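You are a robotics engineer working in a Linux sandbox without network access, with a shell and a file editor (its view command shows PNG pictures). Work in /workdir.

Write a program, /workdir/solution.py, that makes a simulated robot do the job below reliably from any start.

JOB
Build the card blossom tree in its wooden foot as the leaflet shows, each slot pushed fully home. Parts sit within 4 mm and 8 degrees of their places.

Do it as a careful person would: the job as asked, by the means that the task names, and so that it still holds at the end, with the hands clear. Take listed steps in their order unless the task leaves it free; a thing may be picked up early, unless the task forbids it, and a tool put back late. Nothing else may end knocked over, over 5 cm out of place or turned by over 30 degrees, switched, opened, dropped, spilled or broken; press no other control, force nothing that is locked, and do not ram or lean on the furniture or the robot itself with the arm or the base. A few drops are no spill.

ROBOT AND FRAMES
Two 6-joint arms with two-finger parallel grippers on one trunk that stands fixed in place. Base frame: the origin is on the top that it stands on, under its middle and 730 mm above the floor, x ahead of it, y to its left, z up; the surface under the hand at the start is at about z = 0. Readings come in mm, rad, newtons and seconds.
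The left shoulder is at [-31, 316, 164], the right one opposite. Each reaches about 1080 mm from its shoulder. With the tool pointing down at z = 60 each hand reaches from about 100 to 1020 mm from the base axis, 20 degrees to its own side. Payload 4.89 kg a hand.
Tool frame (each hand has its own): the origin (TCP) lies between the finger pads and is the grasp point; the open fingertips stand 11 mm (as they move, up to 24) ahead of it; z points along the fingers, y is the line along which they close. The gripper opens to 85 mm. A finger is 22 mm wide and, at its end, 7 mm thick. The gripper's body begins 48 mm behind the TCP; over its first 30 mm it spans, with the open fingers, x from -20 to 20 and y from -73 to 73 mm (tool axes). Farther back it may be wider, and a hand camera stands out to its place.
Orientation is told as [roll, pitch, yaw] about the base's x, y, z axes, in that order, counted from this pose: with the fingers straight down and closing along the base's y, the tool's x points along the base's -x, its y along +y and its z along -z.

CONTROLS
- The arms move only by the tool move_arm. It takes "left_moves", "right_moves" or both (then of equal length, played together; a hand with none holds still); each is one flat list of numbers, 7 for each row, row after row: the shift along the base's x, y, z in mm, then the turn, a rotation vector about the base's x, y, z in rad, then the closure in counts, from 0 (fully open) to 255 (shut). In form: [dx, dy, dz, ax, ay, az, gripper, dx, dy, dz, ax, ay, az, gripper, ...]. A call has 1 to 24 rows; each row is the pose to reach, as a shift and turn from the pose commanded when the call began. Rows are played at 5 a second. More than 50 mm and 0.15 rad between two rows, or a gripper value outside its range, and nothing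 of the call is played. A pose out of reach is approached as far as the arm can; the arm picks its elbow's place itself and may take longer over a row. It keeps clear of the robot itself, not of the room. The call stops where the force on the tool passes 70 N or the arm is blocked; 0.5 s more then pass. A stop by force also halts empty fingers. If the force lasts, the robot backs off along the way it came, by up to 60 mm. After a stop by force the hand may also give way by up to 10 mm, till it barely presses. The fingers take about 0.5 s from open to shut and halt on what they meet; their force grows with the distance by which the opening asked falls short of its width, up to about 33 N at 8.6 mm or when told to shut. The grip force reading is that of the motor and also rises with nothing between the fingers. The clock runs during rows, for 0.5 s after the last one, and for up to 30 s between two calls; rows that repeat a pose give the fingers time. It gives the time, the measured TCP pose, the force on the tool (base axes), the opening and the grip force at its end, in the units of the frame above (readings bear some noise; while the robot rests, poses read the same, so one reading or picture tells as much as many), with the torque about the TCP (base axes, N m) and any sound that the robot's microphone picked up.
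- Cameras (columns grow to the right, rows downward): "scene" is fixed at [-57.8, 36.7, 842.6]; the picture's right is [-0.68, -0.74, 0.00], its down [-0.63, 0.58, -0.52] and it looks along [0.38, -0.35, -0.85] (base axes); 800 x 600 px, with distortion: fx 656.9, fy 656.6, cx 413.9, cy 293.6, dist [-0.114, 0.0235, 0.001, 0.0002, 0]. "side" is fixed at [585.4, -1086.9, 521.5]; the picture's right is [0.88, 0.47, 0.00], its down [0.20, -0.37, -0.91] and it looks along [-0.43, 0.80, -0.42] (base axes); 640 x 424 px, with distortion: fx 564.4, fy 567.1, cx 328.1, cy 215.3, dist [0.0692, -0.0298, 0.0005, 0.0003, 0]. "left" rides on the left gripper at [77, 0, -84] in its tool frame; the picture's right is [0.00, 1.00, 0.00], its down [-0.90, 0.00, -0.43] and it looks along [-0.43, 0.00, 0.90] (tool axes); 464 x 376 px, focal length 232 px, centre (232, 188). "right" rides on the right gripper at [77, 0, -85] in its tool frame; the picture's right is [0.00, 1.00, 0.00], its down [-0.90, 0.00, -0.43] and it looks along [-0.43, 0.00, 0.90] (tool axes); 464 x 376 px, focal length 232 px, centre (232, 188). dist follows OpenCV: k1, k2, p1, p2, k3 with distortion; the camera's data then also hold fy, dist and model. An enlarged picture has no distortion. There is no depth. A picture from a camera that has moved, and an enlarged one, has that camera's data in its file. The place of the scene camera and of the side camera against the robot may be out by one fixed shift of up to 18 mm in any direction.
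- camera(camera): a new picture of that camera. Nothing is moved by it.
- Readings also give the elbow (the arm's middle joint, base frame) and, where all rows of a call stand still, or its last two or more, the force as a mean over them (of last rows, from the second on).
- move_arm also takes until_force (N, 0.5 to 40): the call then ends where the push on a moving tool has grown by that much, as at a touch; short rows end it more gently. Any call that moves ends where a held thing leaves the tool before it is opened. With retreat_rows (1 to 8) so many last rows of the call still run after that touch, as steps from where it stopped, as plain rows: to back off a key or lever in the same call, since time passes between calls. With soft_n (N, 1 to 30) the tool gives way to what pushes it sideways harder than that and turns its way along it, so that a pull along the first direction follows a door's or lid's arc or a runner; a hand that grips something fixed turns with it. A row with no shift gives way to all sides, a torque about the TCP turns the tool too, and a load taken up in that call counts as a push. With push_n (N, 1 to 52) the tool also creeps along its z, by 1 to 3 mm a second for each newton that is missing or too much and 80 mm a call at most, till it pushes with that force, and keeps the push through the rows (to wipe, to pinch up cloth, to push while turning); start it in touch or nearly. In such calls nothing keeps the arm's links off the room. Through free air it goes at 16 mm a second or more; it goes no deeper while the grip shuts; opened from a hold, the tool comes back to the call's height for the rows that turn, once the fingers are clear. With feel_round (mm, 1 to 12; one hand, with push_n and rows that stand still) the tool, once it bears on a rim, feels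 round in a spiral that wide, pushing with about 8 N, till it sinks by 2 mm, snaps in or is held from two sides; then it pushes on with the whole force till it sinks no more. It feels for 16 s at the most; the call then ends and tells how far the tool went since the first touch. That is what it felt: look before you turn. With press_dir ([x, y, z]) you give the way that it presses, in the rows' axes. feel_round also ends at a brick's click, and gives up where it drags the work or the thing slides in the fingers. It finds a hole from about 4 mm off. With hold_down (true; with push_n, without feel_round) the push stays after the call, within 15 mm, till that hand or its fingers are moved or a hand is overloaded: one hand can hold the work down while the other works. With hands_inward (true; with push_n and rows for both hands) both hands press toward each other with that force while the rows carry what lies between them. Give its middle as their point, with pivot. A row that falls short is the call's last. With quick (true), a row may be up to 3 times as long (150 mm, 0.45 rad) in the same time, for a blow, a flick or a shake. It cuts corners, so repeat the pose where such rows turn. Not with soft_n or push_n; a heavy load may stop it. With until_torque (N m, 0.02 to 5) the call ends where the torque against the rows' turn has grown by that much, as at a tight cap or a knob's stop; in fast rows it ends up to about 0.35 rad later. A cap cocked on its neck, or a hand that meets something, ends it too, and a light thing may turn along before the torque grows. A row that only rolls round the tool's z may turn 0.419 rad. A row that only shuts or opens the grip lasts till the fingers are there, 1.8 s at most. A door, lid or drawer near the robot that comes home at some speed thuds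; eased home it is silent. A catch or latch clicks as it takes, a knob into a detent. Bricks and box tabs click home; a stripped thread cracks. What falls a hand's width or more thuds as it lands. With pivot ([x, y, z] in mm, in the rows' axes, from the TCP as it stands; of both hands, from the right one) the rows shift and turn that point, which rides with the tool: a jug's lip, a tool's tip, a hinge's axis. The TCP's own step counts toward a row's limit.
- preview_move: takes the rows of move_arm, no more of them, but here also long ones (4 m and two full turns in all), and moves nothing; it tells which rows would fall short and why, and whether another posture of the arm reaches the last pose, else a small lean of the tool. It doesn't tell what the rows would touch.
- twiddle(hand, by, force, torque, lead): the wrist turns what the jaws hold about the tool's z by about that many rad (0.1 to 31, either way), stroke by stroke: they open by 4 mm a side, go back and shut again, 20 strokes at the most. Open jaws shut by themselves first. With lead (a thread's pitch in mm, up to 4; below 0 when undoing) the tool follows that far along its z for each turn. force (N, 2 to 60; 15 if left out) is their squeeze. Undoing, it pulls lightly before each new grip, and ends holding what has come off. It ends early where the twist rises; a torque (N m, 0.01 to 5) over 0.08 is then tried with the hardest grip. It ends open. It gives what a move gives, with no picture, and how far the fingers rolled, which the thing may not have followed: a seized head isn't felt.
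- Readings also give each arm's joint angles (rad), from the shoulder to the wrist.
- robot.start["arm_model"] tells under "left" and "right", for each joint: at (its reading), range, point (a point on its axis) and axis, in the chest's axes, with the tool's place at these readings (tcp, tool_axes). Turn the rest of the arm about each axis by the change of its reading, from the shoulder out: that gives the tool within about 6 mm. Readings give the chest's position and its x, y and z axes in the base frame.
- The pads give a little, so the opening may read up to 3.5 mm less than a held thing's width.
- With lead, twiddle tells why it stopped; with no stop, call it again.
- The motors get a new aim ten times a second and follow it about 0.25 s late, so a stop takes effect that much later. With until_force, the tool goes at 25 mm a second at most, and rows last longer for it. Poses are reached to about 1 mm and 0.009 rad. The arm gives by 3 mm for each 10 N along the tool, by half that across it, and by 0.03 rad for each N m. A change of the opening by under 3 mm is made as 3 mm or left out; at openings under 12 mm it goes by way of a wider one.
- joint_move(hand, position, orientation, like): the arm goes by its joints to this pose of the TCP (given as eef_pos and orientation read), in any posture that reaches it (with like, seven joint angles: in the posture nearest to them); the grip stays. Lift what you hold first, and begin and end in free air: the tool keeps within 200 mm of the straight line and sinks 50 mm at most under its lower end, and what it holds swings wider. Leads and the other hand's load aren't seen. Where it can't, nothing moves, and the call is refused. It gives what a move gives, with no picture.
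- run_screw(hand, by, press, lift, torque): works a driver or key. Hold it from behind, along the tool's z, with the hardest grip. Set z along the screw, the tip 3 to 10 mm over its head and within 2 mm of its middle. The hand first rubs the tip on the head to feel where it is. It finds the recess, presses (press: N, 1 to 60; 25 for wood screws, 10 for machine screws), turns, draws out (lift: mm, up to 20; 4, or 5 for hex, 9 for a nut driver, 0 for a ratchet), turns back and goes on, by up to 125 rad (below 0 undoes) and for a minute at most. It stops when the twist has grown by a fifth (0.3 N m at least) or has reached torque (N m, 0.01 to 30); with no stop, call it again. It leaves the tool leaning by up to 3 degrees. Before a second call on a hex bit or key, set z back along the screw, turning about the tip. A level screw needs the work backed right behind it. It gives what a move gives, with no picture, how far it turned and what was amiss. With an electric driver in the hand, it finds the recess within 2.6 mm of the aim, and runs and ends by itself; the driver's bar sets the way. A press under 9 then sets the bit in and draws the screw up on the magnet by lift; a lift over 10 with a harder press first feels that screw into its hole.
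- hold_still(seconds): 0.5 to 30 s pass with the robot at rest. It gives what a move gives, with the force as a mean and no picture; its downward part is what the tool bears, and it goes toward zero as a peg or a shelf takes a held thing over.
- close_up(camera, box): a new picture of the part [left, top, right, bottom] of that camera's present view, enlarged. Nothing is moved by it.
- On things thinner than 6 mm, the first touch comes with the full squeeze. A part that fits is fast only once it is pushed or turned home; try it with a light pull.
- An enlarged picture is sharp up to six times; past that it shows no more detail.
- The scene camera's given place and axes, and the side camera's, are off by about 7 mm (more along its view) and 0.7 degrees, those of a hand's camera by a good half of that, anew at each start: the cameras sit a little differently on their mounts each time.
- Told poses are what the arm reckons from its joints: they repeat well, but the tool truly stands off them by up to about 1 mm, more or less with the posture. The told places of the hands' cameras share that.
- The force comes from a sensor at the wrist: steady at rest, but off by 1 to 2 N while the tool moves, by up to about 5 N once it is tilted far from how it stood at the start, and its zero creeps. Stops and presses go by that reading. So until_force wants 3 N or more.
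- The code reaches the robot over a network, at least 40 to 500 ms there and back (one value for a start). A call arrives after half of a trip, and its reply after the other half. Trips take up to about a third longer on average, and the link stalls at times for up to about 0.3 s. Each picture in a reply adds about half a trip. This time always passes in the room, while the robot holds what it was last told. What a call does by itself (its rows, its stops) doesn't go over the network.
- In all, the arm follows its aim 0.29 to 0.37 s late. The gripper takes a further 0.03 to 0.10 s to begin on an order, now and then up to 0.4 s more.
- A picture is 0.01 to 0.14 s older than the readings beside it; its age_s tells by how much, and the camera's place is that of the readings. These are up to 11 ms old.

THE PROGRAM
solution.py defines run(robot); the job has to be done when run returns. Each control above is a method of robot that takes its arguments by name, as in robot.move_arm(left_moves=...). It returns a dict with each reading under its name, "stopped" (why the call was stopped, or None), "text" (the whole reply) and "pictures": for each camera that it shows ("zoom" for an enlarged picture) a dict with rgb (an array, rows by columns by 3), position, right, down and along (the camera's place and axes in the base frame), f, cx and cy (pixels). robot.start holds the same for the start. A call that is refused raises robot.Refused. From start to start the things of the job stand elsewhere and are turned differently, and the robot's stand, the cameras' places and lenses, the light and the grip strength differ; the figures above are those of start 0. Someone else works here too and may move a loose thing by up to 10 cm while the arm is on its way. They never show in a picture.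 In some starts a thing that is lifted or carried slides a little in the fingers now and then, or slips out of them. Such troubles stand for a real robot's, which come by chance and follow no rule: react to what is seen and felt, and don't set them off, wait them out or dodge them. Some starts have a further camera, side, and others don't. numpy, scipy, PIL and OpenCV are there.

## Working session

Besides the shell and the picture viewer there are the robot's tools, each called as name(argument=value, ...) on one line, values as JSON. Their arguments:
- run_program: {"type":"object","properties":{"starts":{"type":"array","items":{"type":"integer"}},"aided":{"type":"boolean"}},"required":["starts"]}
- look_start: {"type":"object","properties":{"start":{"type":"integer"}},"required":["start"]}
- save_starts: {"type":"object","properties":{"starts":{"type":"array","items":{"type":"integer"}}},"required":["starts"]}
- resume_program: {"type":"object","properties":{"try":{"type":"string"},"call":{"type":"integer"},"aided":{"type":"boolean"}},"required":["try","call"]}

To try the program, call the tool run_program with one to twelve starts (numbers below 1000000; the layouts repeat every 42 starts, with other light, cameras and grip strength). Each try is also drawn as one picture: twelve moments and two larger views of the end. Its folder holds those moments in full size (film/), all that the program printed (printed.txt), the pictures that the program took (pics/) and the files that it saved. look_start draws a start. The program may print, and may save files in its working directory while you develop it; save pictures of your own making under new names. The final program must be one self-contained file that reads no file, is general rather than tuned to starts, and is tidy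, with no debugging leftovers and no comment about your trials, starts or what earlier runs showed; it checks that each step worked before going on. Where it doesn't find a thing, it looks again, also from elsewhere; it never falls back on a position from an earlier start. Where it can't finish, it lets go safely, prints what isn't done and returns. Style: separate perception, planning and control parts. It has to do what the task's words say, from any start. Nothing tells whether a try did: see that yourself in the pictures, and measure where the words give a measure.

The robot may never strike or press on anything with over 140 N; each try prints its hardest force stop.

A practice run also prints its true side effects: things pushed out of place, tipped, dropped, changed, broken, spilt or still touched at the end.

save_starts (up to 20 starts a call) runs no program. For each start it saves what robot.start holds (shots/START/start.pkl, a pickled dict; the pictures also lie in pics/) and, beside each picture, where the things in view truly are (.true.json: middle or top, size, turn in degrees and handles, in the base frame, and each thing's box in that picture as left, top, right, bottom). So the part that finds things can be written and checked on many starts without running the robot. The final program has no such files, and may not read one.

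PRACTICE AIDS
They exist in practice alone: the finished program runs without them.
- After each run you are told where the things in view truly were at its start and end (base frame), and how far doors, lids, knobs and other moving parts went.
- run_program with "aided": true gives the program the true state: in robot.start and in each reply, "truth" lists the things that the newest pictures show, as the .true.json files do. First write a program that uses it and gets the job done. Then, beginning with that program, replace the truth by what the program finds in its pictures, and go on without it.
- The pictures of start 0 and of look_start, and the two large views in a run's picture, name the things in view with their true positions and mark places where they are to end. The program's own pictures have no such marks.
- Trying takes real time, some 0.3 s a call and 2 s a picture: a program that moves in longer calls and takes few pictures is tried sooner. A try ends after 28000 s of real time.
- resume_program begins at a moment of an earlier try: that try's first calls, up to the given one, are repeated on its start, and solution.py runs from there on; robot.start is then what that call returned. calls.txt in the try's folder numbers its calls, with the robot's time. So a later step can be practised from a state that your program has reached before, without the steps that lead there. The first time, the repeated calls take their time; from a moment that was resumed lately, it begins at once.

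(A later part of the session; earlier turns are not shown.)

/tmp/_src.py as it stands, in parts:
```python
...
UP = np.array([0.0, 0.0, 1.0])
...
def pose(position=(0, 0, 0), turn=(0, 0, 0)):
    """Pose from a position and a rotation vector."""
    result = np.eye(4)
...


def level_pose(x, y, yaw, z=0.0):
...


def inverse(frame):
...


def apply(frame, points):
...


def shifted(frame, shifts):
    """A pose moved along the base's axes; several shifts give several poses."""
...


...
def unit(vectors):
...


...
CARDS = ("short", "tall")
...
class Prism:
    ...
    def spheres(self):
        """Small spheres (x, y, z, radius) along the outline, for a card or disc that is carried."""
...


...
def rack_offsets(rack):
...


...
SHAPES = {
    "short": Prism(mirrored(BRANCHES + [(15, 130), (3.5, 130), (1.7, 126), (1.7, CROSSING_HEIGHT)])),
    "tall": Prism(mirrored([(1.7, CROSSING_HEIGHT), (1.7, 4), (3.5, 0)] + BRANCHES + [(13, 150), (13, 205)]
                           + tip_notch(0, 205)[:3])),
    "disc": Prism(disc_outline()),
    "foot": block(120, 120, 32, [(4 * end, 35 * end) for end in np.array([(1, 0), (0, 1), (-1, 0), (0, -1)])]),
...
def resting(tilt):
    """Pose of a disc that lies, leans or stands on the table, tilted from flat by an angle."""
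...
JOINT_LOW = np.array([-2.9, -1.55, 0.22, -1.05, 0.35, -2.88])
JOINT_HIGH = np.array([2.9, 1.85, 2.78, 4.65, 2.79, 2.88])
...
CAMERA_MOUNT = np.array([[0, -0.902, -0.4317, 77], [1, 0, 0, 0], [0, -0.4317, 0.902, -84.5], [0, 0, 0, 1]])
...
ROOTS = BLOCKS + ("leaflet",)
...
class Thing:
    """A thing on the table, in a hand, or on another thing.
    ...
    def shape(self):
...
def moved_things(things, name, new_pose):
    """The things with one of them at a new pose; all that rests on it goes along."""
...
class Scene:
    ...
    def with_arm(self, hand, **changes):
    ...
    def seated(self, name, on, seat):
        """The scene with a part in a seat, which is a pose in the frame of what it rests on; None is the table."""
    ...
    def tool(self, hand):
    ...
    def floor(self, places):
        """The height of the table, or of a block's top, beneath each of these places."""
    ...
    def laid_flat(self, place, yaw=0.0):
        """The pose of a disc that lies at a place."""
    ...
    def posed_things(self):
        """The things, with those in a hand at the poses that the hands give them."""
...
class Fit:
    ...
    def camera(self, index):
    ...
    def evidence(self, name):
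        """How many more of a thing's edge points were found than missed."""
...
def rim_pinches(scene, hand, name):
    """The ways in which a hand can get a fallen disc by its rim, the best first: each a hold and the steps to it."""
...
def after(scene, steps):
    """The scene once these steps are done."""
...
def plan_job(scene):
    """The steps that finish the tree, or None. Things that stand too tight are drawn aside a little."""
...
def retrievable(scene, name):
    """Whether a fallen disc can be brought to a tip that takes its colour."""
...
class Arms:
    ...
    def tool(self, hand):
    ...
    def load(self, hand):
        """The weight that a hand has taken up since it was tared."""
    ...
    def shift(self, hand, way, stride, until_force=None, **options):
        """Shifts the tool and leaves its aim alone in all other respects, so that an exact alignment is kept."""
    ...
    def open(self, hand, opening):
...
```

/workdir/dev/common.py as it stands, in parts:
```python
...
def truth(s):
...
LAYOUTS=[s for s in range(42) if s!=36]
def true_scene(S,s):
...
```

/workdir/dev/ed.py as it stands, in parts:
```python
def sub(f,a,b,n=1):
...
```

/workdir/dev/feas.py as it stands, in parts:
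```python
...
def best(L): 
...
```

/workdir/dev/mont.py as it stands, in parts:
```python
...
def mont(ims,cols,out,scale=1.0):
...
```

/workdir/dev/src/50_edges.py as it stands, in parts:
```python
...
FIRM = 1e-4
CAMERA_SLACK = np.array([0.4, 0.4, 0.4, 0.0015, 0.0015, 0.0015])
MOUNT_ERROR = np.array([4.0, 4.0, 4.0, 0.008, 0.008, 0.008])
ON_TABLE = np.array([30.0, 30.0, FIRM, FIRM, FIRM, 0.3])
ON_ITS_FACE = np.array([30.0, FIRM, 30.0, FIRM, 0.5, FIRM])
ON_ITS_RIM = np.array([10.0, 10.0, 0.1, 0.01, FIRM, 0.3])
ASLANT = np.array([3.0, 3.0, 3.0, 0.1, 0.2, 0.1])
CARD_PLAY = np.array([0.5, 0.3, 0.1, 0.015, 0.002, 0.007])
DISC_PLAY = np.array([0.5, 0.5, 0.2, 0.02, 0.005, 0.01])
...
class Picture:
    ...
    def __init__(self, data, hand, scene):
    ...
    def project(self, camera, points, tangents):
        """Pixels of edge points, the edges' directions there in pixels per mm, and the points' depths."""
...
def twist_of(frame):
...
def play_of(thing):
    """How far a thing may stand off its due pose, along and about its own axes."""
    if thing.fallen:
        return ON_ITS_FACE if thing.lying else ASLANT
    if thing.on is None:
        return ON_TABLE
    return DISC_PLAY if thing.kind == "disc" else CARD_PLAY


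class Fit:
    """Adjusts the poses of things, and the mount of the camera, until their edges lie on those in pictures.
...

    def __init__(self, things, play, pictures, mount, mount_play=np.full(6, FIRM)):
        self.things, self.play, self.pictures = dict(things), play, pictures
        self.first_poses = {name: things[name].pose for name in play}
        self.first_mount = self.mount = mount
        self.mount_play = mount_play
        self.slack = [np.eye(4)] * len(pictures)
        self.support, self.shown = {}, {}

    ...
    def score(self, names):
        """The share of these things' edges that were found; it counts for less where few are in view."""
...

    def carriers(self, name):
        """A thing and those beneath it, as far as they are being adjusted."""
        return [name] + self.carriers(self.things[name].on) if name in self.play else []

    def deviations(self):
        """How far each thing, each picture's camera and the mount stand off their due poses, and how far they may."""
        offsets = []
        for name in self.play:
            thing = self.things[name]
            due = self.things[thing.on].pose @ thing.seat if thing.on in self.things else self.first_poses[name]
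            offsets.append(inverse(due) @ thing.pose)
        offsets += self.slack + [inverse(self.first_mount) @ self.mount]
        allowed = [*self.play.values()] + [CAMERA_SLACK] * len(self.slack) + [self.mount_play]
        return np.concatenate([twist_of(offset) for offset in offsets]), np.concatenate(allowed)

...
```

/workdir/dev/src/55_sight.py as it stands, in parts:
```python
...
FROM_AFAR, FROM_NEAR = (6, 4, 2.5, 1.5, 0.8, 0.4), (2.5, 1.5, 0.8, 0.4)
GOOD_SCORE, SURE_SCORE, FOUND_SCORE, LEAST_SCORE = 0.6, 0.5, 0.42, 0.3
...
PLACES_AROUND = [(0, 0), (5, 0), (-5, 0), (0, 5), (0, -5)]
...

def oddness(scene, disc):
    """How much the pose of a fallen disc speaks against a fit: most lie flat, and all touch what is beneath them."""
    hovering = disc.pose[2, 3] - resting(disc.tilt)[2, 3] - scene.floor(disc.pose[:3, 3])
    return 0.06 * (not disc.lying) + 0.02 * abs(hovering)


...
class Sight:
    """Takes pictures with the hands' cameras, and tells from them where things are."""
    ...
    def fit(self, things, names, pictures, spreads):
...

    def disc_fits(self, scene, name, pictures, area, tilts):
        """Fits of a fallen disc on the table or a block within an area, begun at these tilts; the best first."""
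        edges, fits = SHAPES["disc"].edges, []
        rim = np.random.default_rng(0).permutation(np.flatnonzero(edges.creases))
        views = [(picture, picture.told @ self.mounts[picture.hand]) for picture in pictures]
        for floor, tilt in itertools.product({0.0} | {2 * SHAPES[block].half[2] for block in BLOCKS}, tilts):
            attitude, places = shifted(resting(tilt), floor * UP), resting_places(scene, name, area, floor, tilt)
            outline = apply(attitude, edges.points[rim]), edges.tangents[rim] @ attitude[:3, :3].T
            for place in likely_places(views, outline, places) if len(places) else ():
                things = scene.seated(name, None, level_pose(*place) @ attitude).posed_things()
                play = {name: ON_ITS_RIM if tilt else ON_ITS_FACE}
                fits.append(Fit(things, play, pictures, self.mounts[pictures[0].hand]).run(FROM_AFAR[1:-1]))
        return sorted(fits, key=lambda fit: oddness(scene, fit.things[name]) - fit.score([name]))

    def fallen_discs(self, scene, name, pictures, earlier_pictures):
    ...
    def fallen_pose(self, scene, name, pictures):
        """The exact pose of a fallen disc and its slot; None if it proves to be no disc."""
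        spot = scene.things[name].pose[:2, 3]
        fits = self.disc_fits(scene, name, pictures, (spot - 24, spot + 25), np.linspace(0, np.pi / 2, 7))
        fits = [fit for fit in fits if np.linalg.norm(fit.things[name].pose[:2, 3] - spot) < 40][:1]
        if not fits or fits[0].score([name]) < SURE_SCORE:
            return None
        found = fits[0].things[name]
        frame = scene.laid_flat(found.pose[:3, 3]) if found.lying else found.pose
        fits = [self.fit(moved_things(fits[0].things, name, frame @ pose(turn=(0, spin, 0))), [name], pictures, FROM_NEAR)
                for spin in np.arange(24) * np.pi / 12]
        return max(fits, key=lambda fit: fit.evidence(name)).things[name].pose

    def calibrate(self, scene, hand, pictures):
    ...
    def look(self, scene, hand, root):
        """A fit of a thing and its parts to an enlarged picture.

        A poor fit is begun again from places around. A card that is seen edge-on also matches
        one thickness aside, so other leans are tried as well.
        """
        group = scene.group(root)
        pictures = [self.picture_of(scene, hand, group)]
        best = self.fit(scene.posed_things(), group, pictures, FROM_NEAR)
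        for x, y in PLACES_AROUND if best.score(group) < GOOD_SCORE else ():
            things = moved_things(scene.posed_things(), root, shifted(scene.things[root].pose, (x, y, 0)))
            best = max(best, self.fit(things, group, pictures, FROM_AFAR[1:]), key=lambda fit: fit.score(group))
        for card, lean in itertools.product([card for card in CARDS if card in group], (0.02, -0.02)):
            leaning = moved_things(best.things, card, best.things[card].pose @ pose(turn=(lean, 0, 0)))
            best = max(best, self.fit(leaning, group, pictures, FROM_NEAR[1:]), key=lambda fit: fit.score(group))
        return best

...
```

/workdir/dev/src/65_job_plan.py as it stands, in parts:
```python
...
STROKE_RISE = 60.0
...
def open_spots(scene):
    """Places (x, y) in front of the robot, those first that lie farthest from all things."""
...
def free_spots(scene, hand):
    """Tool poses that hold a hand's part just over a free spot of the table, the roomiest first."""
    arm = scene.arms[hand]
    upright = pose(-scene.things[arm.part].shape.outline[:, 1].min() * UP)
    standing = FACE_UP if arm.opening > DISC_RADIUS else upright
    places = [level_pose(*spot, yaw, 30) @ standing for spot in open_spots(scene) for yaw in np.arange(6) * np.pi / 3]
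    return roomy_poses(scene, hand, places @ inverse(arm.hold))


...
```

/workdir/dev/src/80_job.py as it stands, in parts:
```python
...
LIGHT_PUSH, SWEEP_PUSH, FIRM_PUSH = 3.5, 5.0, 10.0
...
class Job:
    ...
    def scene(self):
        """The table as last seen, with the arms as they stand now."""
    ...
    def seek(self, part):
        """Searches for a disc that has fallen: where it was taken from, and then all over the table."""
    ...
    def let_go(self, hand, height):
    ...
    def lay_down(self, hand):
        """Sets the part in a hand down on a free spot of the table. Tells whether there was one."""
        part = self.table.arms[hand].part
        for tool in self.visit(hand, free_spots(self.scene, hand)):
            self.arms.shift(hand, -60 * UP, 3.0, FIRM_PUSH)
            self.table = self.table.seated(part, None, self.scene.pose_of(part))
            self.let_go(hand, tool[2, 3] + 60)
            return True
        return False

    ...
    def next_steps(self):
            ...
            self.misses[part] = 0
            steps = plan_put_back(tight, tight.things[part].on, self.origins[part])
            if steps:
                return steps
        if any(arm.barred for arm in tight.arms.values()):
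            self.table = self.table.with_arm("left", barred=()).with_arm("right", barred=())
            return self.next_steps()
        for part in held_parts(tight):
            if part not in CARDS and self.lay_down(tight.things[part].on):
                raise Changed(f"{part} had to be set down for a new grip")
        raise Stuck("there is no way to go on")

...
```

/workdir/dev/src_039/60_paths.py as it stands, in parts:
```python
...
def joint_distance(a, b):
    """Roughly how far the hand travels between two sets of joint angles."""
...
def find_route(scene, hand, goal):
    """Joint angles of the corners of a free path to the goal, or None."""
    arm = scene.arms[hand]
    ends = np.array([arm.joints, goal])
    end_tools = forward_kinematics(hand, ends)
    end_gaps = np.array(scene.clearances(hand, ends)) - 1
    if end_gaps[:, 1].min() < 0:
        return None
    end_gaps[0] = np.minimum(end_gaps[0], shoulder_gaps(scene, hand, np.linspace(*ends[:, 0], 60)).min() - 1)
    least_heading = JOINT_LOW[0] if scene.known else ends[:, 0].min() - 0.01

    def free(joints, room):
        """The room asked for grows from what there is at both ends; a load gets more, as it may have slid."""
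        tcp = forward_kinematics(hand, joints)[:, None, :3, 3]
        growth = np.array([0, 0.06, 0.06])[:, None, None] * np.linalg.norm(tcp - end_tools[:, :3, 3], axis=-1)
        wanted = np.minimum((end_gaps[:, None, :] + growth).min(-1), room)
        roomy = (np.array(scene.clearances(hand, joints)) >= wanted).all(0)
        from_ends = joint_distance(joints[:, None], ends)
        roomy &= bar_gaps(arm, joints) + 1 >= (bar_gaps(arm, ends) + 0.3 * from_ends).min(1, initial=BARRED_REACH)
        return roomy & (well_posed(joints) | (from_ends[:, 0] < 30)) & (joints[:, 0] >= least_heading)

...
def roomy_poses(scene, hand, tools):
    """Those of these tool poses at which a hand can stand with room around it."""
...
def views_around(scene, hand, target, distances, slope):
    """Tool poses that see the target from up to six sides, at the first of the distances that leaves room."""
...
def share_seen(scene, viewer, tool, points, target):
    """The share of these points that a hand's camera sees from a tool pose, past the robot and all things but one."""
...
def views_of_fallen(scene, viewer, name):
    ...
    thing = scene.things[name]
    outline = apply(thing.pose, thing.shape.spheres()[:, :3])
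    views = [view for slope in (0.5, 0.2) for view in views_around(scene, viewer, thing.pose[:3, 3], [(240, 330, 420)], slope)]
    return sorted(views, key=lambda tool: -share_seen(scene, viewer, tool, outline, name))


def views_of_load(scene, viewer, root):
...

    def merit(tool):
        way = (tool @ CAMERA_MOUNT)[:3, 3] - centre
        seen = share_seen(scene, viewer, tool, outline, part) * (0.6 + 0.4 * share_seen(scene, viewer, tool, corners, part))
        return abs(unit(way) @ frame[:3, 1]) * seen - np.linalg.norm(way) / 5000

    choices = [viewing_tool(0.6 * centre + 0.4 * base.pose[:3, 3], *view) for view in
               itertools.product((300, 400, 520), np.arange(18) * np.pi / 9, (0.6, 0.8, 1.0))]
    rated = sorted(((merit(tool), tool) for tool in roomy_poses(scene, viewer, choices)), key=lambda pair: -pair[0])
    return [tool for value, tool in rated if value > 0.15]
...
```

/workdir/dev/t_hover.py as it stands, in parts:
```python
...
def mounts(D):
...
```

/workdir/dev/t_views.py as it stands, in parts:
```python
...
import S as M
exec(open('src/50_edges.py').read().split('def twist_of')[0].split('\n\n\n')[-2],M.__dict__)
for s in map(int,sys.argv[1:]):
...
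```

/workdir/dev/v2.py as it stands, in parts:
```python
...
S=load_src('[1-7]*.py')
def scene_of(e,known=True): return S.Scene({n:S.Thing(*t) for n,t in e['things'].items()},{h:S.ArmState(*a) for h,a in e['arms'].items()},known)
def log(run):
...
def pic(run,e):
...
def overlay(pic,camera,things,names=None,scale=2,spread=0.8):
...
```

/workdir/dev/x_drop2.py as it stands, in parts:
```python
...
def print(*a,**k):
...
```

```bash
cd /workdir/dev; python3 - <<'E'
from ed import sub
sub('50_edges.py','''MOUNT_ERROR =''','''PARALLAX_ONLY = CAMERA_SLACK * (1, 1, 25, 1, 1, 1)
MOUNT_ERROR =''')
sub('50_edges.py','''    def __init__(self, things, play, pictures, mount, mount_play=np.full(6, FIRM)):''','''    def __init__(self, things, play, pictures, mount, mount_play=np.full(6, FIRM), slack_play=CAMERA_SLACK):''')
sub('50_edges.py','''        self.mount_play = mount_play
''','''        self.mount_play, self.slack_play = mount_play, slack_play
''')
sub('50_edges.py','''[CAMERA_SLACK] * len(self.slack)''','''[self.slack_play] * len(self.slack)''')
sub('50_edges.py','''    def carriers(self, name):''','''    def strain(self):
        """By how many times their play the cameras had to leave their places."""
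        return np.abs([twist_of(slack) / self.slack_play for slack in self.slack]).max()

    def carriers(self, name):''')
sub('50_edges.py','''    if thing.fallen:
        return ON_ITS_FACE if thing.lying else ASLANT
    if thing.on is None:
        return ON_TABLE
    return DISC_PLAY if thing.kind == "disc" else CARD_PLAY
''','''    if thing.kind == "disc":
        return ON_ITS_FACE if thing.lying else DISC_PLAY
    return CARD_PLAY if thing.on else ON_TABLE
''')
sub('55_sight.py','''def oddness(scene, disc):
    """How much the pose of a fallen disc speaks against a fit: most lie flat, and all touch what is beneath them."""
    hovering = disc.pose[2, 3] - resting(disc.tilt)[2, 3] - scene.floor(disc.pose[:3, 3])
    return 0.06 * (not disc.lying) + 0.02 * abs(hovering)
''','''def credibility(scene, fit, name):
    """The score of a fallen disc's fit, less what speaks against it: most lie flat, and all touch what is beneath them."""
    disc = fit.things[name]
    hovering = disc.pose[2, 3] - resting(disc.tilt)[2, 3] - scene.floor(disc.pose[:3, 3])
    return fit.score([name]) - 0.06 * (not disc.lying) - 0.02 * abs(hovering) - 0.04 * max(fit.strain() - 2.5, 0)
''')
sub('55_sight.py','''                things = scene.seated(name, None, level_pose(*place) @ attitude).posed_things()
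                play = {name: ON_ITS_RIM if tilt else ON_ITS_FACE}
                fits.append(Fit(things, play, pictures, self.mounts[pictures[0].hand]).run(FROM_AFAR[1:-1]))
        return sorted(fits, key=lambda fit: oddness(scene, fit.things[name]) - fit.score([name]))
''','''                fits.append(self.disc_fit(scene, name, level_pose(*place) @ attitude, ON_ITS_RIM, pictures, FROM_AFAR[1:-1]))
        return sorted(fits, key=lambda fit: -credibility(scene, fit, name))
''')
sub('55_sight.py','''    def disc_fits(self, scene, name, pictures, area, tilts):''','''    def disc_fit(self, scene, name, frame, play, pictures, spreads):
        """A fit of a fallen disc, begun at a pose; play is for one that does not lie flat."""
        things = scene.seated(name, None, frame).posed_things()
        play = {name: ON_ITS_FACE if things[name].lying else play}
        return Fit(things, play, pictures, self.mounts[pictures[0].hand], slack_play=PARALLAX_ONLY).run(spreads)

    def disc_fits(self, scene, name, pictures, area, tilts):''')
sub('55_sight.py','''        if not fits or fits[0].score([name]) < SURE_SCORE:''','''        if not fits or credibility(scene, fits[0], name) < SURE_SCORE:''')
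sub('55_sight.py','''        fits = [self.fit(moved_things(fits[0].things, name, frame @ pose(turn=(0, spin, 0))), [name], pictures, FROM_NEAR)
''','''        fits = [self.disc_fit(scene, name, frame @ pose(turn=(0, spin, 0)), ASLANT, pictures, FROM_NEAR)
''')
sub('55_sight.py','''        for x, y in PLACES_AROUND if best.score(group) < GOOD_SCORE else ():''','''        for x, y in PLACES_AROUND if root in ROOTS and best.score(group) < GOOD_SCORE else ():''')
E
cat > t_exam.py <<'E'
from v2 import *
from multiprocessing import Pool
def pairs(run):
    L=log(run); out=[]; i=0
    while i<len(L):
        e=L[i]
        if 'examine' in e['by']:
            g=[e]
            if i+1<len(L) and 'examine' in L[i+1]['by'] and L[i+1]['hand']==e['hand'] and all(np.allclose(t[1],L[i+1]['things'][n][1]) for n,t in e['things'].items()): g.append(L[i+1])
            out.append(g); i+=len(g)
        else: i+=1
    return out
def one(a):
    run,k=a; es=pairs(run)[k]; sc=scene_of(es[0]); h=es[0]['hand']
    cand=[n for n,t in sc.things.items() if t.fallen]
    if not cand: return None
    P=[pic(run,x) for x in es]; cam=P[0].told
    name=min(cand,key=lambda n:np.linalg.norm(P[0].project(cam,sc.things[n].pose[None,:3,3],np.ones((1,3)))[0]-P[0].size/2))
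    si=S.Sight(None); si.mounts[h]=es[0]['mount']; si.calibrated={h}
    spot=sc.things[name].pose[:2,3]; keep=[]; df=si.disc_fits
    si.disc_fits=lambda *a:(keep.extend(df(*a)),keep)[1]
    f=si.fallen_pose(sc,name,P); fits=[x for x in keep if np.linalg.norm(x.things[name].pose[:2,3]-spot)<40]
    if not fits: return None
    b=fits[0]; t=b.things[name]
    s=f"{run[:3]}/{run[9:]} {es[0]['n']} {h[0]}{len(es)} {es[0]['by'][2][:4]} {t.pose[:3,3].round()} t{np.degrees(t.tilt):.0f} sc {b.score([name]):.2f} cr {S.credibility(sc,b,name):.2f} st {b.strain():.1f} sh {b.shown[name]:.0f}"
    if f is not None: s+=f" -> {f[:3,3].round(1)} t{np.degrees(np.arccos(min(1,abs(f[2,1])))):.0f} sp {np.degrees(np.arctan2(f[2,0],f[2,2])):.0f}"*(not t.lying)
    ff=f if f is not None else t.pose
    ims=[overlay(p,p.told@es[0]['mount'],sc.seated(name,None,ff).posed_things(),[name],scale=.6) for p in P]
    return s,f is not None,ims[0]
if __name__=='__main__':
    runs=[os.path.basename(r) for a in sys.argv[1:] for r in sorted(glob.glob(f'/workdir/runs/{a}*'))]
    jobs=[(r,k) for r in runs if os.path.exists(f'/workdir/runs/{r}/log.pkl') for k,g in enumerate(pairs(r)) if 'seek' in g[0]['by'] or k%4==0]
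    with Pool(2) as p: R=[r for r in p.map(one,jobs,1) if r]
    pickle.dump(R,open('/tmp/exam.pkl','wb'))
    for i,r in enumerate(R): print(i,r[0])
E
export OMP_NUM_THREADS=1 OPENBLAS_NUM_THREADS=1; time python3 t_exam.py 040
```

```text
0 040/1 209 l2 seek [ 335. -102.   41.] t44 sc 0.69 cr 0.59 st 2.4 sh 139 -> [ 334.3 -102.4   38.7] t38 sp -1
1 040/1 313 l2 seek [255.  53.  49.] t90 sc 0.71 cr 0.65 st 0.3 sh 160 -> [254.9  53.1  49.1] t90 sp 1
2 040/1 445 l2 seek [217.  45.  49.] t90 sc 0.71 cr 0.65 st 0.4 sh 160 -> [217.   44.7  49.1] t90 sp -0
3 040/11 234 l2 seek [368. 147.  49.] t89 sc 0.69 cr 0.58 st 3.7 sh 154 -> [368.  146.3  50.7] t89 sp 2
4 040/11 275 l2 seek [337. 146.  48.] t80 sc 0.60 cr 0.53 st 2.1 sh 115 -> [337.6 143.5  46.7] t83 sp 88
5 040/11 331 l2 seek [329. 139.  49.] t89 sc 0.73 cr 0.67 st 1.2 sh 154 -> [332.  140.7  52.2] t90 sp -1
6 040/11 408 l2 seek [234.  -2.  41.] t38 sc 0.70 cr 0.63 st 2.0 sh 124 -> [232.8  -2.5  38.7] t38 sp -0
7 040/21 229 l2 seek [242. 221.  49.] t89 sc 0.70 cr 0.64 st 1.2 sh 160 -> [242.3 221.   49.1] t90 sp 3
8 040/21 392 l2 seek [213. 203.  49.] t84 sc 0.63 cr 0.54 st 3.1 sh 155 -> [213.4 202.2  54.6] t89 sp 6
9 040/29 190 l2 seek [243.  37.  49.] t89 sc 0.71 cr 0.65 st 0.5 sh 160 -> [242.4  36.8  49.2] t90 sp 0
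10 040/29 264 l2 seek [212.  33.  49.] t90 sc 0.71 cr 0.65 st 0.7 sh 160 -> [212.6  32.5  49.4] t90 sp -0
11 040/29 334 l2 seek [ 294. -351.   24.] t75 sc 0.34 cr 0.27 st 2.1 sh 50
12 040/29 348 r2 seek [ 343. -369.   24.] t74 sc 0.28 cr 0.22 st 1.8 sh 60
13 040/29 380 l2 seek [ 172. -373.    1.] t0 sc 0.63 cr 0.63 st 0.6 sh 162
14 040/29 470 l2 end_ [ 162. -263.    1.] t0 sc 0.61 cr 0.61 st 0.4 sh 135
15 040/29 650 l2 seek [ 145. -108.   42.] t37 sc 0.71 cr 0.62 st 2.4 sh 133 -> [ 142.2 -108.3   38.5] t37 sp -2
16 040/3 224 l2 seek [365.  42.  49.] t90 sc 0.71 cr 0.65 st 0.6 sh 160 -> [365.3  41.7  49.4] t90 sp -2
17 040/3 309 l2 seek [ 329. -242.   22.] t72 sc 0.47 cr 0.38 st 2.5 sh 48
18 040/3 350 l2 seek [404.  40.  49.] t89 sc 0.70 cr 0.64 st 1.0 sh 160 -> [403.9  39.7  49.4] t89 sp 2
19 040/3 435 l2 seek [ 309. -242.   23.] t62 sc 0.36 cr 0.29 st 0.5 sh 78
20 040/3 475 l2 seek [324. -83.  42.] t38 sc 0.70 cr 0.61 st 1.9 sh 143 -> [322.3 -83.5  39.1] t37 sp 4
21 040/3 531 l2 seek [352. -68.  49.] t85 sc 0.57 cr 0.49 st 3.2 sh 151
22 040/30 207 l2 seek [346. 245.  37.] t34 sc 0.69 cr 0.59 st 2.0 sh 125 -> [346.6 247.   40. ] t37 sp -4
23 040/30 282 l2 end_ [346. 245.  39.] t34 sc 0.63 cr 0.55 st 1.6 sh 75 -> [346.6 245.8  38.5] t37 sp 0
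24 040/30 403 l2 seek [269. 124.  41.] t37 sc 0.70 cr 0.62 st 2.6 sh 127 -> [267.4 123.9  39. ] t37 sp -2
25 040/30 506 l2 seek [375. 119.  30.] t8 sc 0.66 cr 0.65 st 1.6 sh 135
26 040/32 191 l2 seek [366.  44.  42.] t38 sc 0.69 cr 0.60 st 2.2 sh 140 -> [363.5  43.2  38.9] t38 sp -1
27 040/32 260 l2 end_ [364.  43.  41.] t39 sc 0.66 cr 0.59 st 0.9 sh 89 -> [363.7  42.8  38.9] t38 sp -0
28 040/32 340 l2 seek [304.  30.  49.] t89 sc 0.72 cr 0.66 st 0.2 sh 160 -> [304.   29.9  49.4] t90 sp 0
29 040/32 490 l2 seek [231. -66.  49.] t90 sc 0.70 cr 0.64 st 0.2 sh 160 -> [231.2 -65.7  49.4] t90 sp 0
30 040/32 567 l2 seek [ 270. -475.   25.] t90 sc 0.71 cr 0.65 st 1.1 sh 154 -> [ 269.6 -475.1   24.9] t90 sp -3
31 040/9 206 l2 seek [304. 161.  43.] t40 sc 0.68 cr 0.58 st 1.7 sh 130 -> [303.3 161.   41.1] t38 sp 4
32 040/9 287 l2 end_ [301. 159.  41.] t39 sc 0.63 cr 0.57 st 2.2 sh 75 -> [302.4 158.9  39.7] t38 sp -1
33 040/9 372 l2 seek [363. 155.  49.] t90 sc 0.71 cr 0.65 st 0.8 sh 154 -> [360.  153.1  45.9] t90 sp -2
34 040/9 469 l2 seek [225.  27.  49.] t90 sc 0.72 cr 0.66 st 0.9 sh 160 -> [225.5  26.4  49.2] t90 sp -3
real	4m28.476s
user	8m30.654s
sys	0m15.898s
```

```bash
cd /workdir/dev; ./py <<'E'
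from t_exam import pairs
ims=[]
for run,n in (('040_start11',331),('040_start21',392),('040_start9',372)):
    es=[g for g in pairs(run) if g[0]['n']==n][0]; sc=scene_of(es[0]); P=[pic(run,x) for x in es]
    name=[k for k,t in sc.things.items() if t.fallen and t.pose[2,3]<36][-1]
    si=S.Sight(None); si.mounts['left']=es[0]['mount']; si.calibrated={'left'}
    spot=sc.things[name].pose[:2,3]
    fits=si.disc_fits(sc,name,P,(spot-24,spot+25),np.linspace(0,np.pi/2,7)); fr=fits[0].things[name].pose
    def sh(f): print(f.things[name].pose[:3,3].round(1),round(np.degrees(f.things[name].tilt)),round(f.score([name]),2),round(f.evidence(name)),[(S.twist_of(s)/S.CAMERA_SLACK).round(1) for s in f.slack])
    print([ (p.told[:3,3]-fr[:3,3]).round() for p in P]); sh(fits[0])
    F=[si.disc_fit(sc,name,fr@S.pose(turn=(0,sp,0)),S.ASLANT,P,S.FROM_NEAR) for sp in np.arange(24)*np.pi/12]
    F=sorted(F,key=lambda f:-f.evidence(name))
    for f in F[:3]: sh(f)
    for i,p in enumerate(P): ims.append(overlay(p,F[0].camera(i),F[0].things,[name],scale=1.3))
mont([ims[i] for i in (0,2,4,1,3,5)],3,'/tmp/a.png',1)
E
```

```text
[array([103.,  59., 197.]), array([  5., 117., 196.])]
[329.3 139.1  49. ] 89 0.73 100 [array([ 0.5, -1.2,  0.3,  0.2, -0.4,  0.9]), array([-0.9,  0. , -0.5, -0. ,  0.4, -0.6])]
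[332.  140.7  52.2] 90 0.61 57 [array([  0.1,  -0.6, -11. ,   0.6,   0.1,   0.1]), array([ -0.6,   0.3, -61.9,  -0.3,  -0.6,  -0.2])]
[331.9 140.6  52.3] 90 0.62 57 [array([  0.1,  -0.7, -10.5,   0.4,   0.1,  -0.1]), array([ -0.6,   0.4, -45.9,  -0.3,  -0.5,   0.1])]
[331.9 140.6  52.2] 90 0.6 54 [array([  0.2,  -0.6, -10.6,   0.6,  -0.1,   0.3]), array([ -0.6,   0.3, -56.4,  -0.2,  -0.3,  -0.4])]
[array([101.,  55., 197.]), array([-38., 106., 196.])]
[212.7 203.   48.9] 84 0.63 65 [array([ -1.3,  -1.8, -12.8,   2.3,  -3.1,  -0.2]), array([ -1.1,   2.3, -46.8,  -2. ,   1.3,  -0.2])]
[213.4 202.2  54.6] 89 0.55 36 [array([ 0.7,  1. ,  2.8, -0.7, -0.7,  1.3]), array([ 0.5, -1.2, 48.6,  0.9,  1.6, -1.1])]
[213.4 202.1  54.7] 89 0.54 34 [array([ 0.7,  0.8,  4.9, -0.7, -0.5,  1.1]), array([ 0.4, -1.1, 50.1,  0.8,  1.4, -0.8])]
[213.5 201.9  54.7] 89 0.54 33 [array([ 0.8,  1. ,  2.8, -0.9, -0.6,  1.3]), array([ 0.6, -1.3, 52.2,  0.9,  1.6, -1. ])]
[array([ 96.,  58., 196.]), array([ -4., 115., 196.])]
[362.9 154.7  49. ] 90 0.71 94 [array([-0.7,  0.6, -5. ,  0.5,  0.1, -0.8]), array([ 0.7,  0.5, -7.4, -0.4, -0.7,  0.1])]
[360.  153.1  45.9] 90 0.62 51 [array([-0.4, -0.5, 10.1,  0.5, -0.2, -0.1]), array([  0.1,   0.6, -16.3,  -0.5,  -0.1,  -0.1])]
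[360.  153.   45.7] 90 0.6 50 [array([-0.4, -0.4,  9.8,  0.7, -0.1,  0. ]), array([  0.1,   0.5, -17.4,  -0.4,  -0.2,  -0.2])]
[360.1 153.   46.1] 90 0.61 49 [array([-0.3, -0.2,  9.8,  0.3, -0.2,  0. ]), array([  0.2,   0.3, -17.3,  -0.2,   0. ,  -0.1])]
```

View /tmp/a.png

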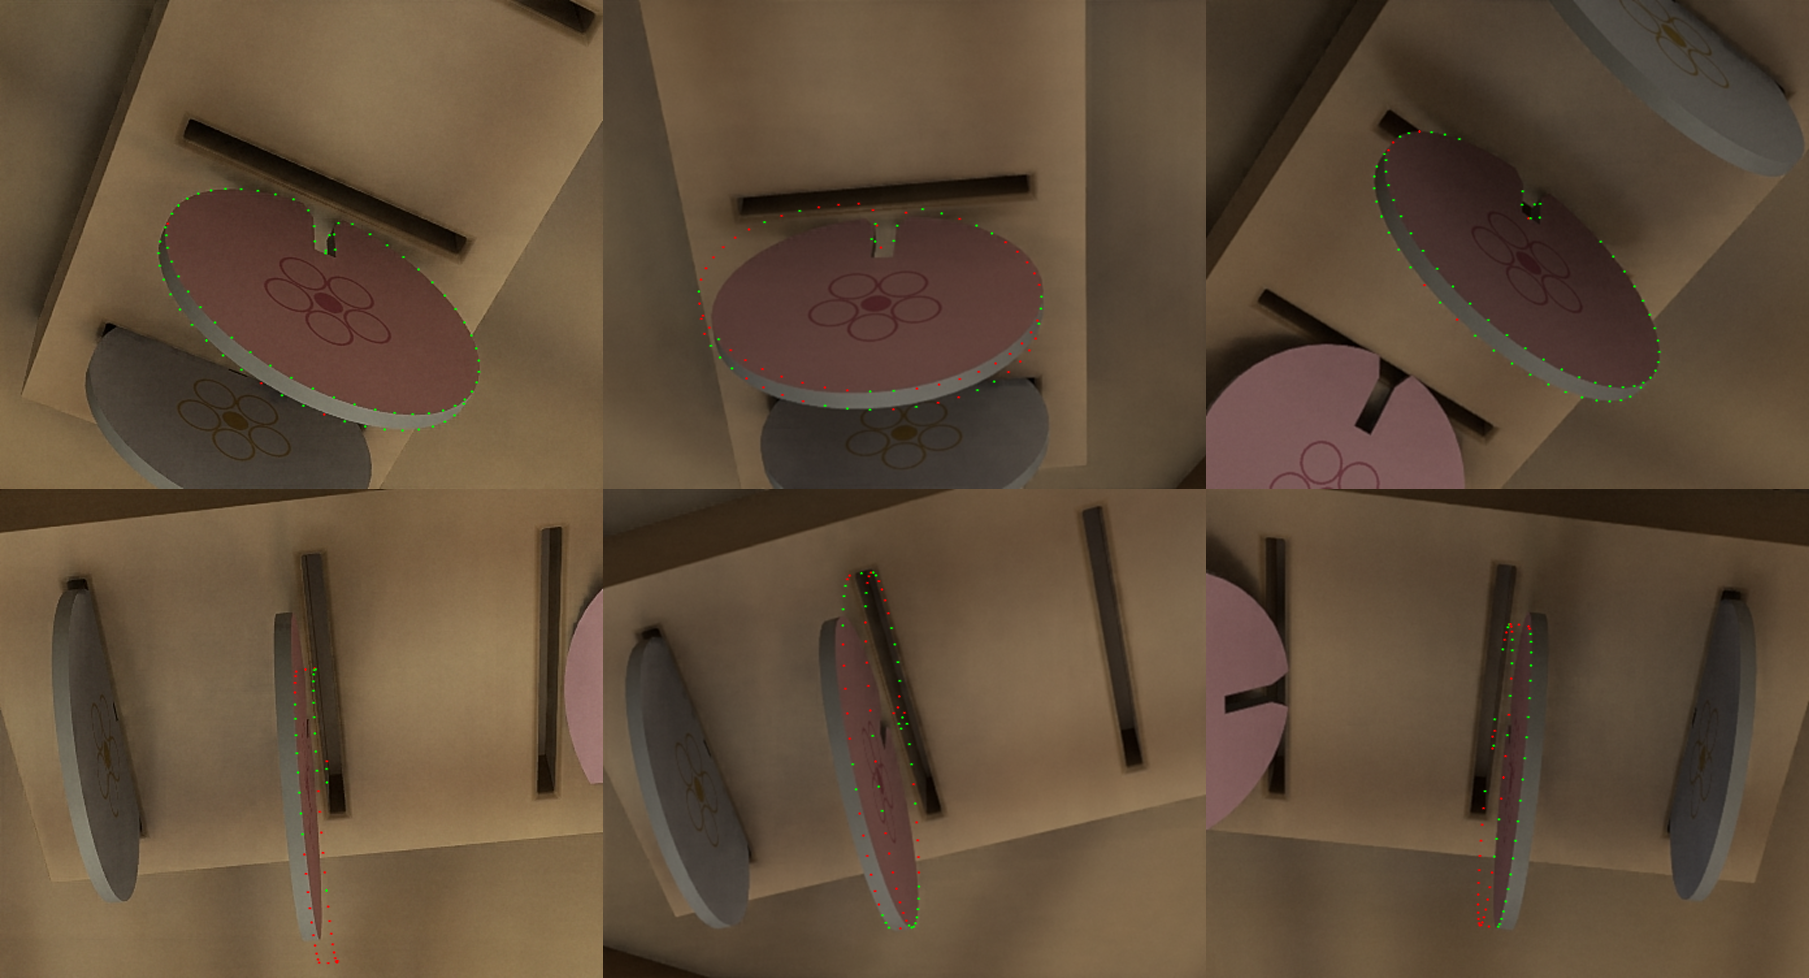

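```bash
cd /workdir/dev; python3 - <<'E'
from ed import sub
sub('55_sight.py','''        frame = scene.laid_flat(found.pose[:3, 3]) if found.lying else found.pose
        fits = [self.disc_fit(scene, name, frame @ pose(turn=(0, spin, 0)), ASLANT, pictures, FROM_NEAR)
                for spin in np.arange(24) * np.pi / 12]
''','''        frame = scene.laid_flat(found.pose[:3, 3]) if found.lying else found.pose
        frame = self.disc_fit(scene, name, frame, ASLANT, pictures, FROM_NEAR[1:]).things[name].pose
        fits = [self.disc_fit(scene, name, frame @ pose(turn=(0, spin, 0)), ASLANT, pictures, (0.8, 0.8, 0.4))
                for spin in np.arange(36) * np.pi / 18]
''')
sub('60_paths.py','''    views = [view for slope in (0.5, 0.2) for view in views_around(scene, viewer, thing.pose[:3, 3], [(240, 330, 420)], slope)]
    return sorted(views, key=lambda tool: -share_seen(scene, viewer, tool, outline, name))
''','''
    def merit(tool):
        facing = unit((tool @ CAMERA_MOUNT)[:3, 3] - centre) @ thing.pose[:3, 1]
        return share_seen(scene, viewer, tool, outline, name) * min(abs(facing), 0.4)

    views = [view for slope in (0.5, 0.2) for view in views_around(scene, viewer, centre, [(240, 330, 420)], slope)]
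    return sorted(views, key=merit, reverse=True)
''')
sub('60_paths.py','''    outline = apply(thing.pose, thing.shape.spheres()[:, :3])

    def merit(tool):
        facing''','''    centre, outline = thing.pose[:3, 3], apply(thing.pose, thing.shape.spheres()[:, :3])

    def merit(tool):
        facing''')
sub('60_paths.py','''    least_heading = JOINT_LOW[0] if scene.known else ends[:, 0].min() - 0.01
''','''    least_heading = JOINT_LOW[0] if scene.known else ends[:, 0].min() - 0.01
    leeway = 30 + 3 * joint_distance(arm.joints, np.clip(arm.joints, JOINT_LOW, JOINT_HIGH))
''')
sub('60_paths.py','(from_ends[:, 0] < 30)','(from_ends[:, 0] < leeway)')
sub('65_job_plan.py','''    places = [level_pose(*spot, yaw, 30) @ standing for spot in open_spots(scene) for yaw in np.arange(6) * np.pi / 3]
    return roomy_poses(scene, hand, places @ inverse(arm.hold))
''','''    places = [level_pose(*spot, yaw, 30) @ standing for spot in open_spots(scene) for yaw in np.arange(6) * np.pi / 3]
    return shifted_back(roomy_poses(scene, hand, places @ inverse(arm.hold)))
''')
sub('65_job_plan.py','''    return shifted_back(roomy_poses(scene, hand, places @ inverse(arm.hold)))
''','''    return [tool for tool in roomy_poses(scene, hand, places @ inverse(arm.hold))
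            if len(roomy_poses(scene, hand, shifted(tool, np.outer((STROKE_RISE, 2 * STROKE_RISE), UP)))) == 2]
''')
sub('80_job.py','''            if part not in CARDS and self.lay_down(tight.things[part].on):
''','''            if part not in CARDS and self.lay_down(tight.things[part].on):
                self.seek(part)
''')
sub('80_job.py','self.let_go(hand, tool[2, 3] + 60)','self.let_go(hand, tool[2, 3] + STROKE_RISE)')
sub('80_job.py','self.arms.shift(hand, -60 * UP, 3.0, FIRM_PUSH)','self.arms.shift(hand, -STROKE_RISE * UP, 3.0, FIRM_PUSH)')
E
export OMP_NUM_THREADS=1 OPENBLAS_NUM_THREADS=1; time python3 t_exam.py 040_start11 040_start21 040_start9 040_start30
```

```text
0 040/11 234 l2 seek [368. 147.  49.] t89 sc 0.69 cr 0.58 st 3.7 sh 154 -> [368.  145.8  50.7] t89 sp 2
1 040/11 275 l2 seek [337. 146.  48.] t80 sc 0.60 cr 0.53 st 2.1 sh 115 -> [335.3 143.6  39.3] t87 sp -81
2 040/11 331 l2 seek [329. 139.  49.] t89 sc 0.73 cr 0.67 st 1.2 sh 154 -> [329.5 139.4  49.7] t90 sp -2
3 040/11 408 l2 seek [234.  -2.  41.] t38 sc 0.70 cr 0.63 st 2.0 sh 124 -> [232.7  -2.5  38.5] t38 sp -0
4 040/21 229 l2 seek [242. 221.  49.] t89 sc 0.70 cr 0.64 st 1.2 sh 160 -> [242.3 221.   49.1] t90 sp 3
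5 040/21 392 l2 seek [213. 203.  49.] t84 sc 0.63 cr 0.54 st 3.1 sh 155 -> [212.4 202.3  51.8] t87 sp -77
6 040/9 206 l2 seek [304. 161.  43.] t40 sc 0.68 cr 0.58 st 1.7 sh 130 -> [303.5 159.9  38.9] t38 sp -3
7 040/9 287 l2 end_ [301. 159.  41.] t39 sc 0.63 cr 0.57 st 2.2 sh 75 -> [302.2 158.8  38.9] t37 sp -2
8 040/9 372 l2 seek [363. 155.  49.] t90 sc 0.71 cr 0.65 st 0.8 sh 154 -> [362.5 154.2  48.4] t90 sp -2
9 040/9 469 l2 seek [225.  27.  49.] t90 sc 0.72 cr 0.66 st 0.9 sh 160 -> [225.5  26.4  49.2] t90 sp -3
10 040/30 207 l2 seek [346. 245.  37.] t34 sc 0.69 cr 0.59 st 2.0 sh 125 -> [346.4 246.2  38.7] t38 sp 1
11 040/30 282 l2 end_ [346. 245.  39.] t34 sc 0.63 cr 0.55 st 1.6 sh 75 -> [346.6 245.8  38.7] t37 sp 0
12 040/30 403 l2 seek [269. 124.  41.] t37 sc 0.70 cr 0.62 st 2.6 sh 127 -> [267.  123.9  38.9] t38 sp -2
13 040/30 506 l2 seek [375. 119.  30.] t8 sc 0.66 cr 0.65 st 1.6 sh 135
real	1m52.454s
user	3m33.441s
sys	0m8.175s
```

```bash
cd /workdir/dev; cat > t_lean.py <<'E'
from v2 import *
from multiprocessing import Pool
def tree(s):
    sc,_=true_scene(S,s); sc=sc.with_arm('left',joints=S.REST,opening=17.).with_arm('right',joints=S.REST,opening=17.)
    p=f'/tmp/tree_{s}.pkl'
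    if os.path.exists(p): th=pickle.load(open(p,'rb')); return S.replace(sc,things={n:S.Thing(*t) for n,t in th.items()})
    steps=S.plan_job(sc) or S.plan_job(S.replace(sc,least_room=S.TIGHT_ROOM))
    k=[i for i,x in enumerate(steps) if x.part=='tall' and isinstance(x,S.Place)][0]
    sc=S.after(sc,steps[:k+1]+[x for x in steps if isinstance(x,S.Drag)])
    pickle.dump({n:(t.kind,t.pose,t.on,t.colour,t.seat) for n,t in sc.things.items()},open(p,'wb')); return sc
def one(s):
    sc=S.replace(tree(s),least_room=S.TIGHT_ROOM); rng=np.random.default_rng(s); out=[]
    for rack in ('rack4','rack5'):
        i=rng.integers(1,3); name=f'{rack}.{i}'; side=rng.choice([-1,1])
        fr=sc.things[rack].pose@S.pose((rng.normal(0,1.5),S.rack_offsets(rack)[i]+side*18.3,24))@S.level_pose(0,0,np.pi*(side<0))@S.shifted(S.resting(np.radians(38)),-1.8*S.UP)
        x=sc.seated(name,None,fr)
        n=[len(S.rim_pinches(x,h,name)) for h in S.HANDS]; ok=S.retrievable(x,name)
        out.append((rack,n,ok))
    return s,out
if __name__=='__main__':
    with Pool(2) as p: R=p.map(one,LAYOUTS[::int(sys.argv[1])],1)
    for k in (0,1): print([(s,*o[k][1],int(o[k][2])) for s,o in R if not o[k][2]],sum(o[k][2] for s,o in R),len(R))
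E
export OMP_NUM_THREADS=1 OPENBLAS_NUM_THREADS=1; ./py <<'E'
f=S.resting(np.radians(38)); print(f)
E
time python3 t_lean.py 1
```

```text
[[ 1.    0.    0.    0.  ]
 [ 0.    0.62 -0.79  0.  ]
 [ 0.    0.79  0.62 16.57]
 [ 0.    0.    0.    1.  ]]
[(2, 0, 0, 0), (3, 0, 0, 0), (4, 2, 2, 0), (5, 2, 1, 0), (7, 2, 2, 0), (8, 2, 2, 0), (9, 0, 0, 0), (10, 0, 0, 0), (12, 0, 0, 0), (13, 0, 0, 0), (14, 0, 0, 0), (16, 0, 0, 0), (18, 0, 0, 0), (22, 0, 0, 0), (27, 0, 0, 0), (28, 10, 0, 0), (31, 2, 1, 0), (34, 0, 0, 0), (35, 6, 6, 0), (37, 0, 0, 0), (39, 2, 2, 0), (41, 0, 0, 0)] 19 41
[(5, 0, 0, 0), (6, 6, 3, 0), (7, 4, 4, 0), (11, 2, 2, 0), (21, 0, 0, 0), (28, 17, 0, 0), (33, 0, 0, 0)] 34 41
real	8m53.441s
user	15m56.193s
sys	0m1.950s
```

```bash
cd /workdir/dev; sed -i 's/np.pi\*(side<0)/np.pi*(side>0)/' t_lean.py; export OMP_NUM_THREADS=1 OPENBLAS_NUM_THREADS=1; time python3 t_lean.py 2
```

```text
[(2, 2, 1, 0), (10, 0, 0, 0), (12, 0, 0, 0), (16, 0, 0, 0), (18, 0, 0, 0), (22, 0, 0, 0), (24, 2, 2, 0), (26, 2, 1, 0), (28, 6, 0, 0), (30, 0, 0, 0), (32, 2, 2, 0), (34, 0, 0, 0), (41, 0, 0, 0)] 8 21
[(10, 3, 3, 0), (28, 18, 0, 0)] 19 21
real	0m36.911s
user	1m11.152s
sys	0m0.714s
```

```bash
cd /workdir/dev; ./py <<'E'
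ims=[]
for run in ('040_start32','040_start9','040_start30'):
    L=log(run); ims+=[cv2.imread(L[0]['path']),cv2.imread([e for e in L if e['by'][0]=='calibrate' or 'calibrate' in e['by']][0]['path'])]
mont([ims[i] for i in (0,2,4,1,3,5)],3,'/tmp/a.png',1.3)
import collections
seen=collections.defaultdict(list)
for s in LAYOUTS:
    sc,_=true_scene(S,s); last=max(S.apply(sc.things[r].pose,S.SHAPES[r].footprint)[:,1].max() for r in S.RACKS)
    for t in truth(s):
        if t['name'] not in('blossom disc','blossom rack','tree foot','short trunk card','tall trunk card','trunk stand','leaflet'): seen[t['name'],tuple(t.get('size',()))].append((t['centre'][0],round(t['centre'][1]-last),t['centre'][2]))
for k,v in seen.items(): v=np.array(v); print(k,len(v),v.min(0),v.max(0))
E
```

```text
('middle post', (28.0, 28.0, 143.0)) 39 [325.  31.  72.] [375. 152.  72.]
('caddy knob', (36.0, 36.0, 37.0)) 3 [265.  54.  19.] [265. 115.  19.]
('disc roll', (50.0, 50.0, 48.0)) 5 [290. 167.  24.] [375. 211.  24.]
('brass collar', (26.0, 26.0, 16.0)) 8 [320. 115.   8.] [370. 196.   8.]
```

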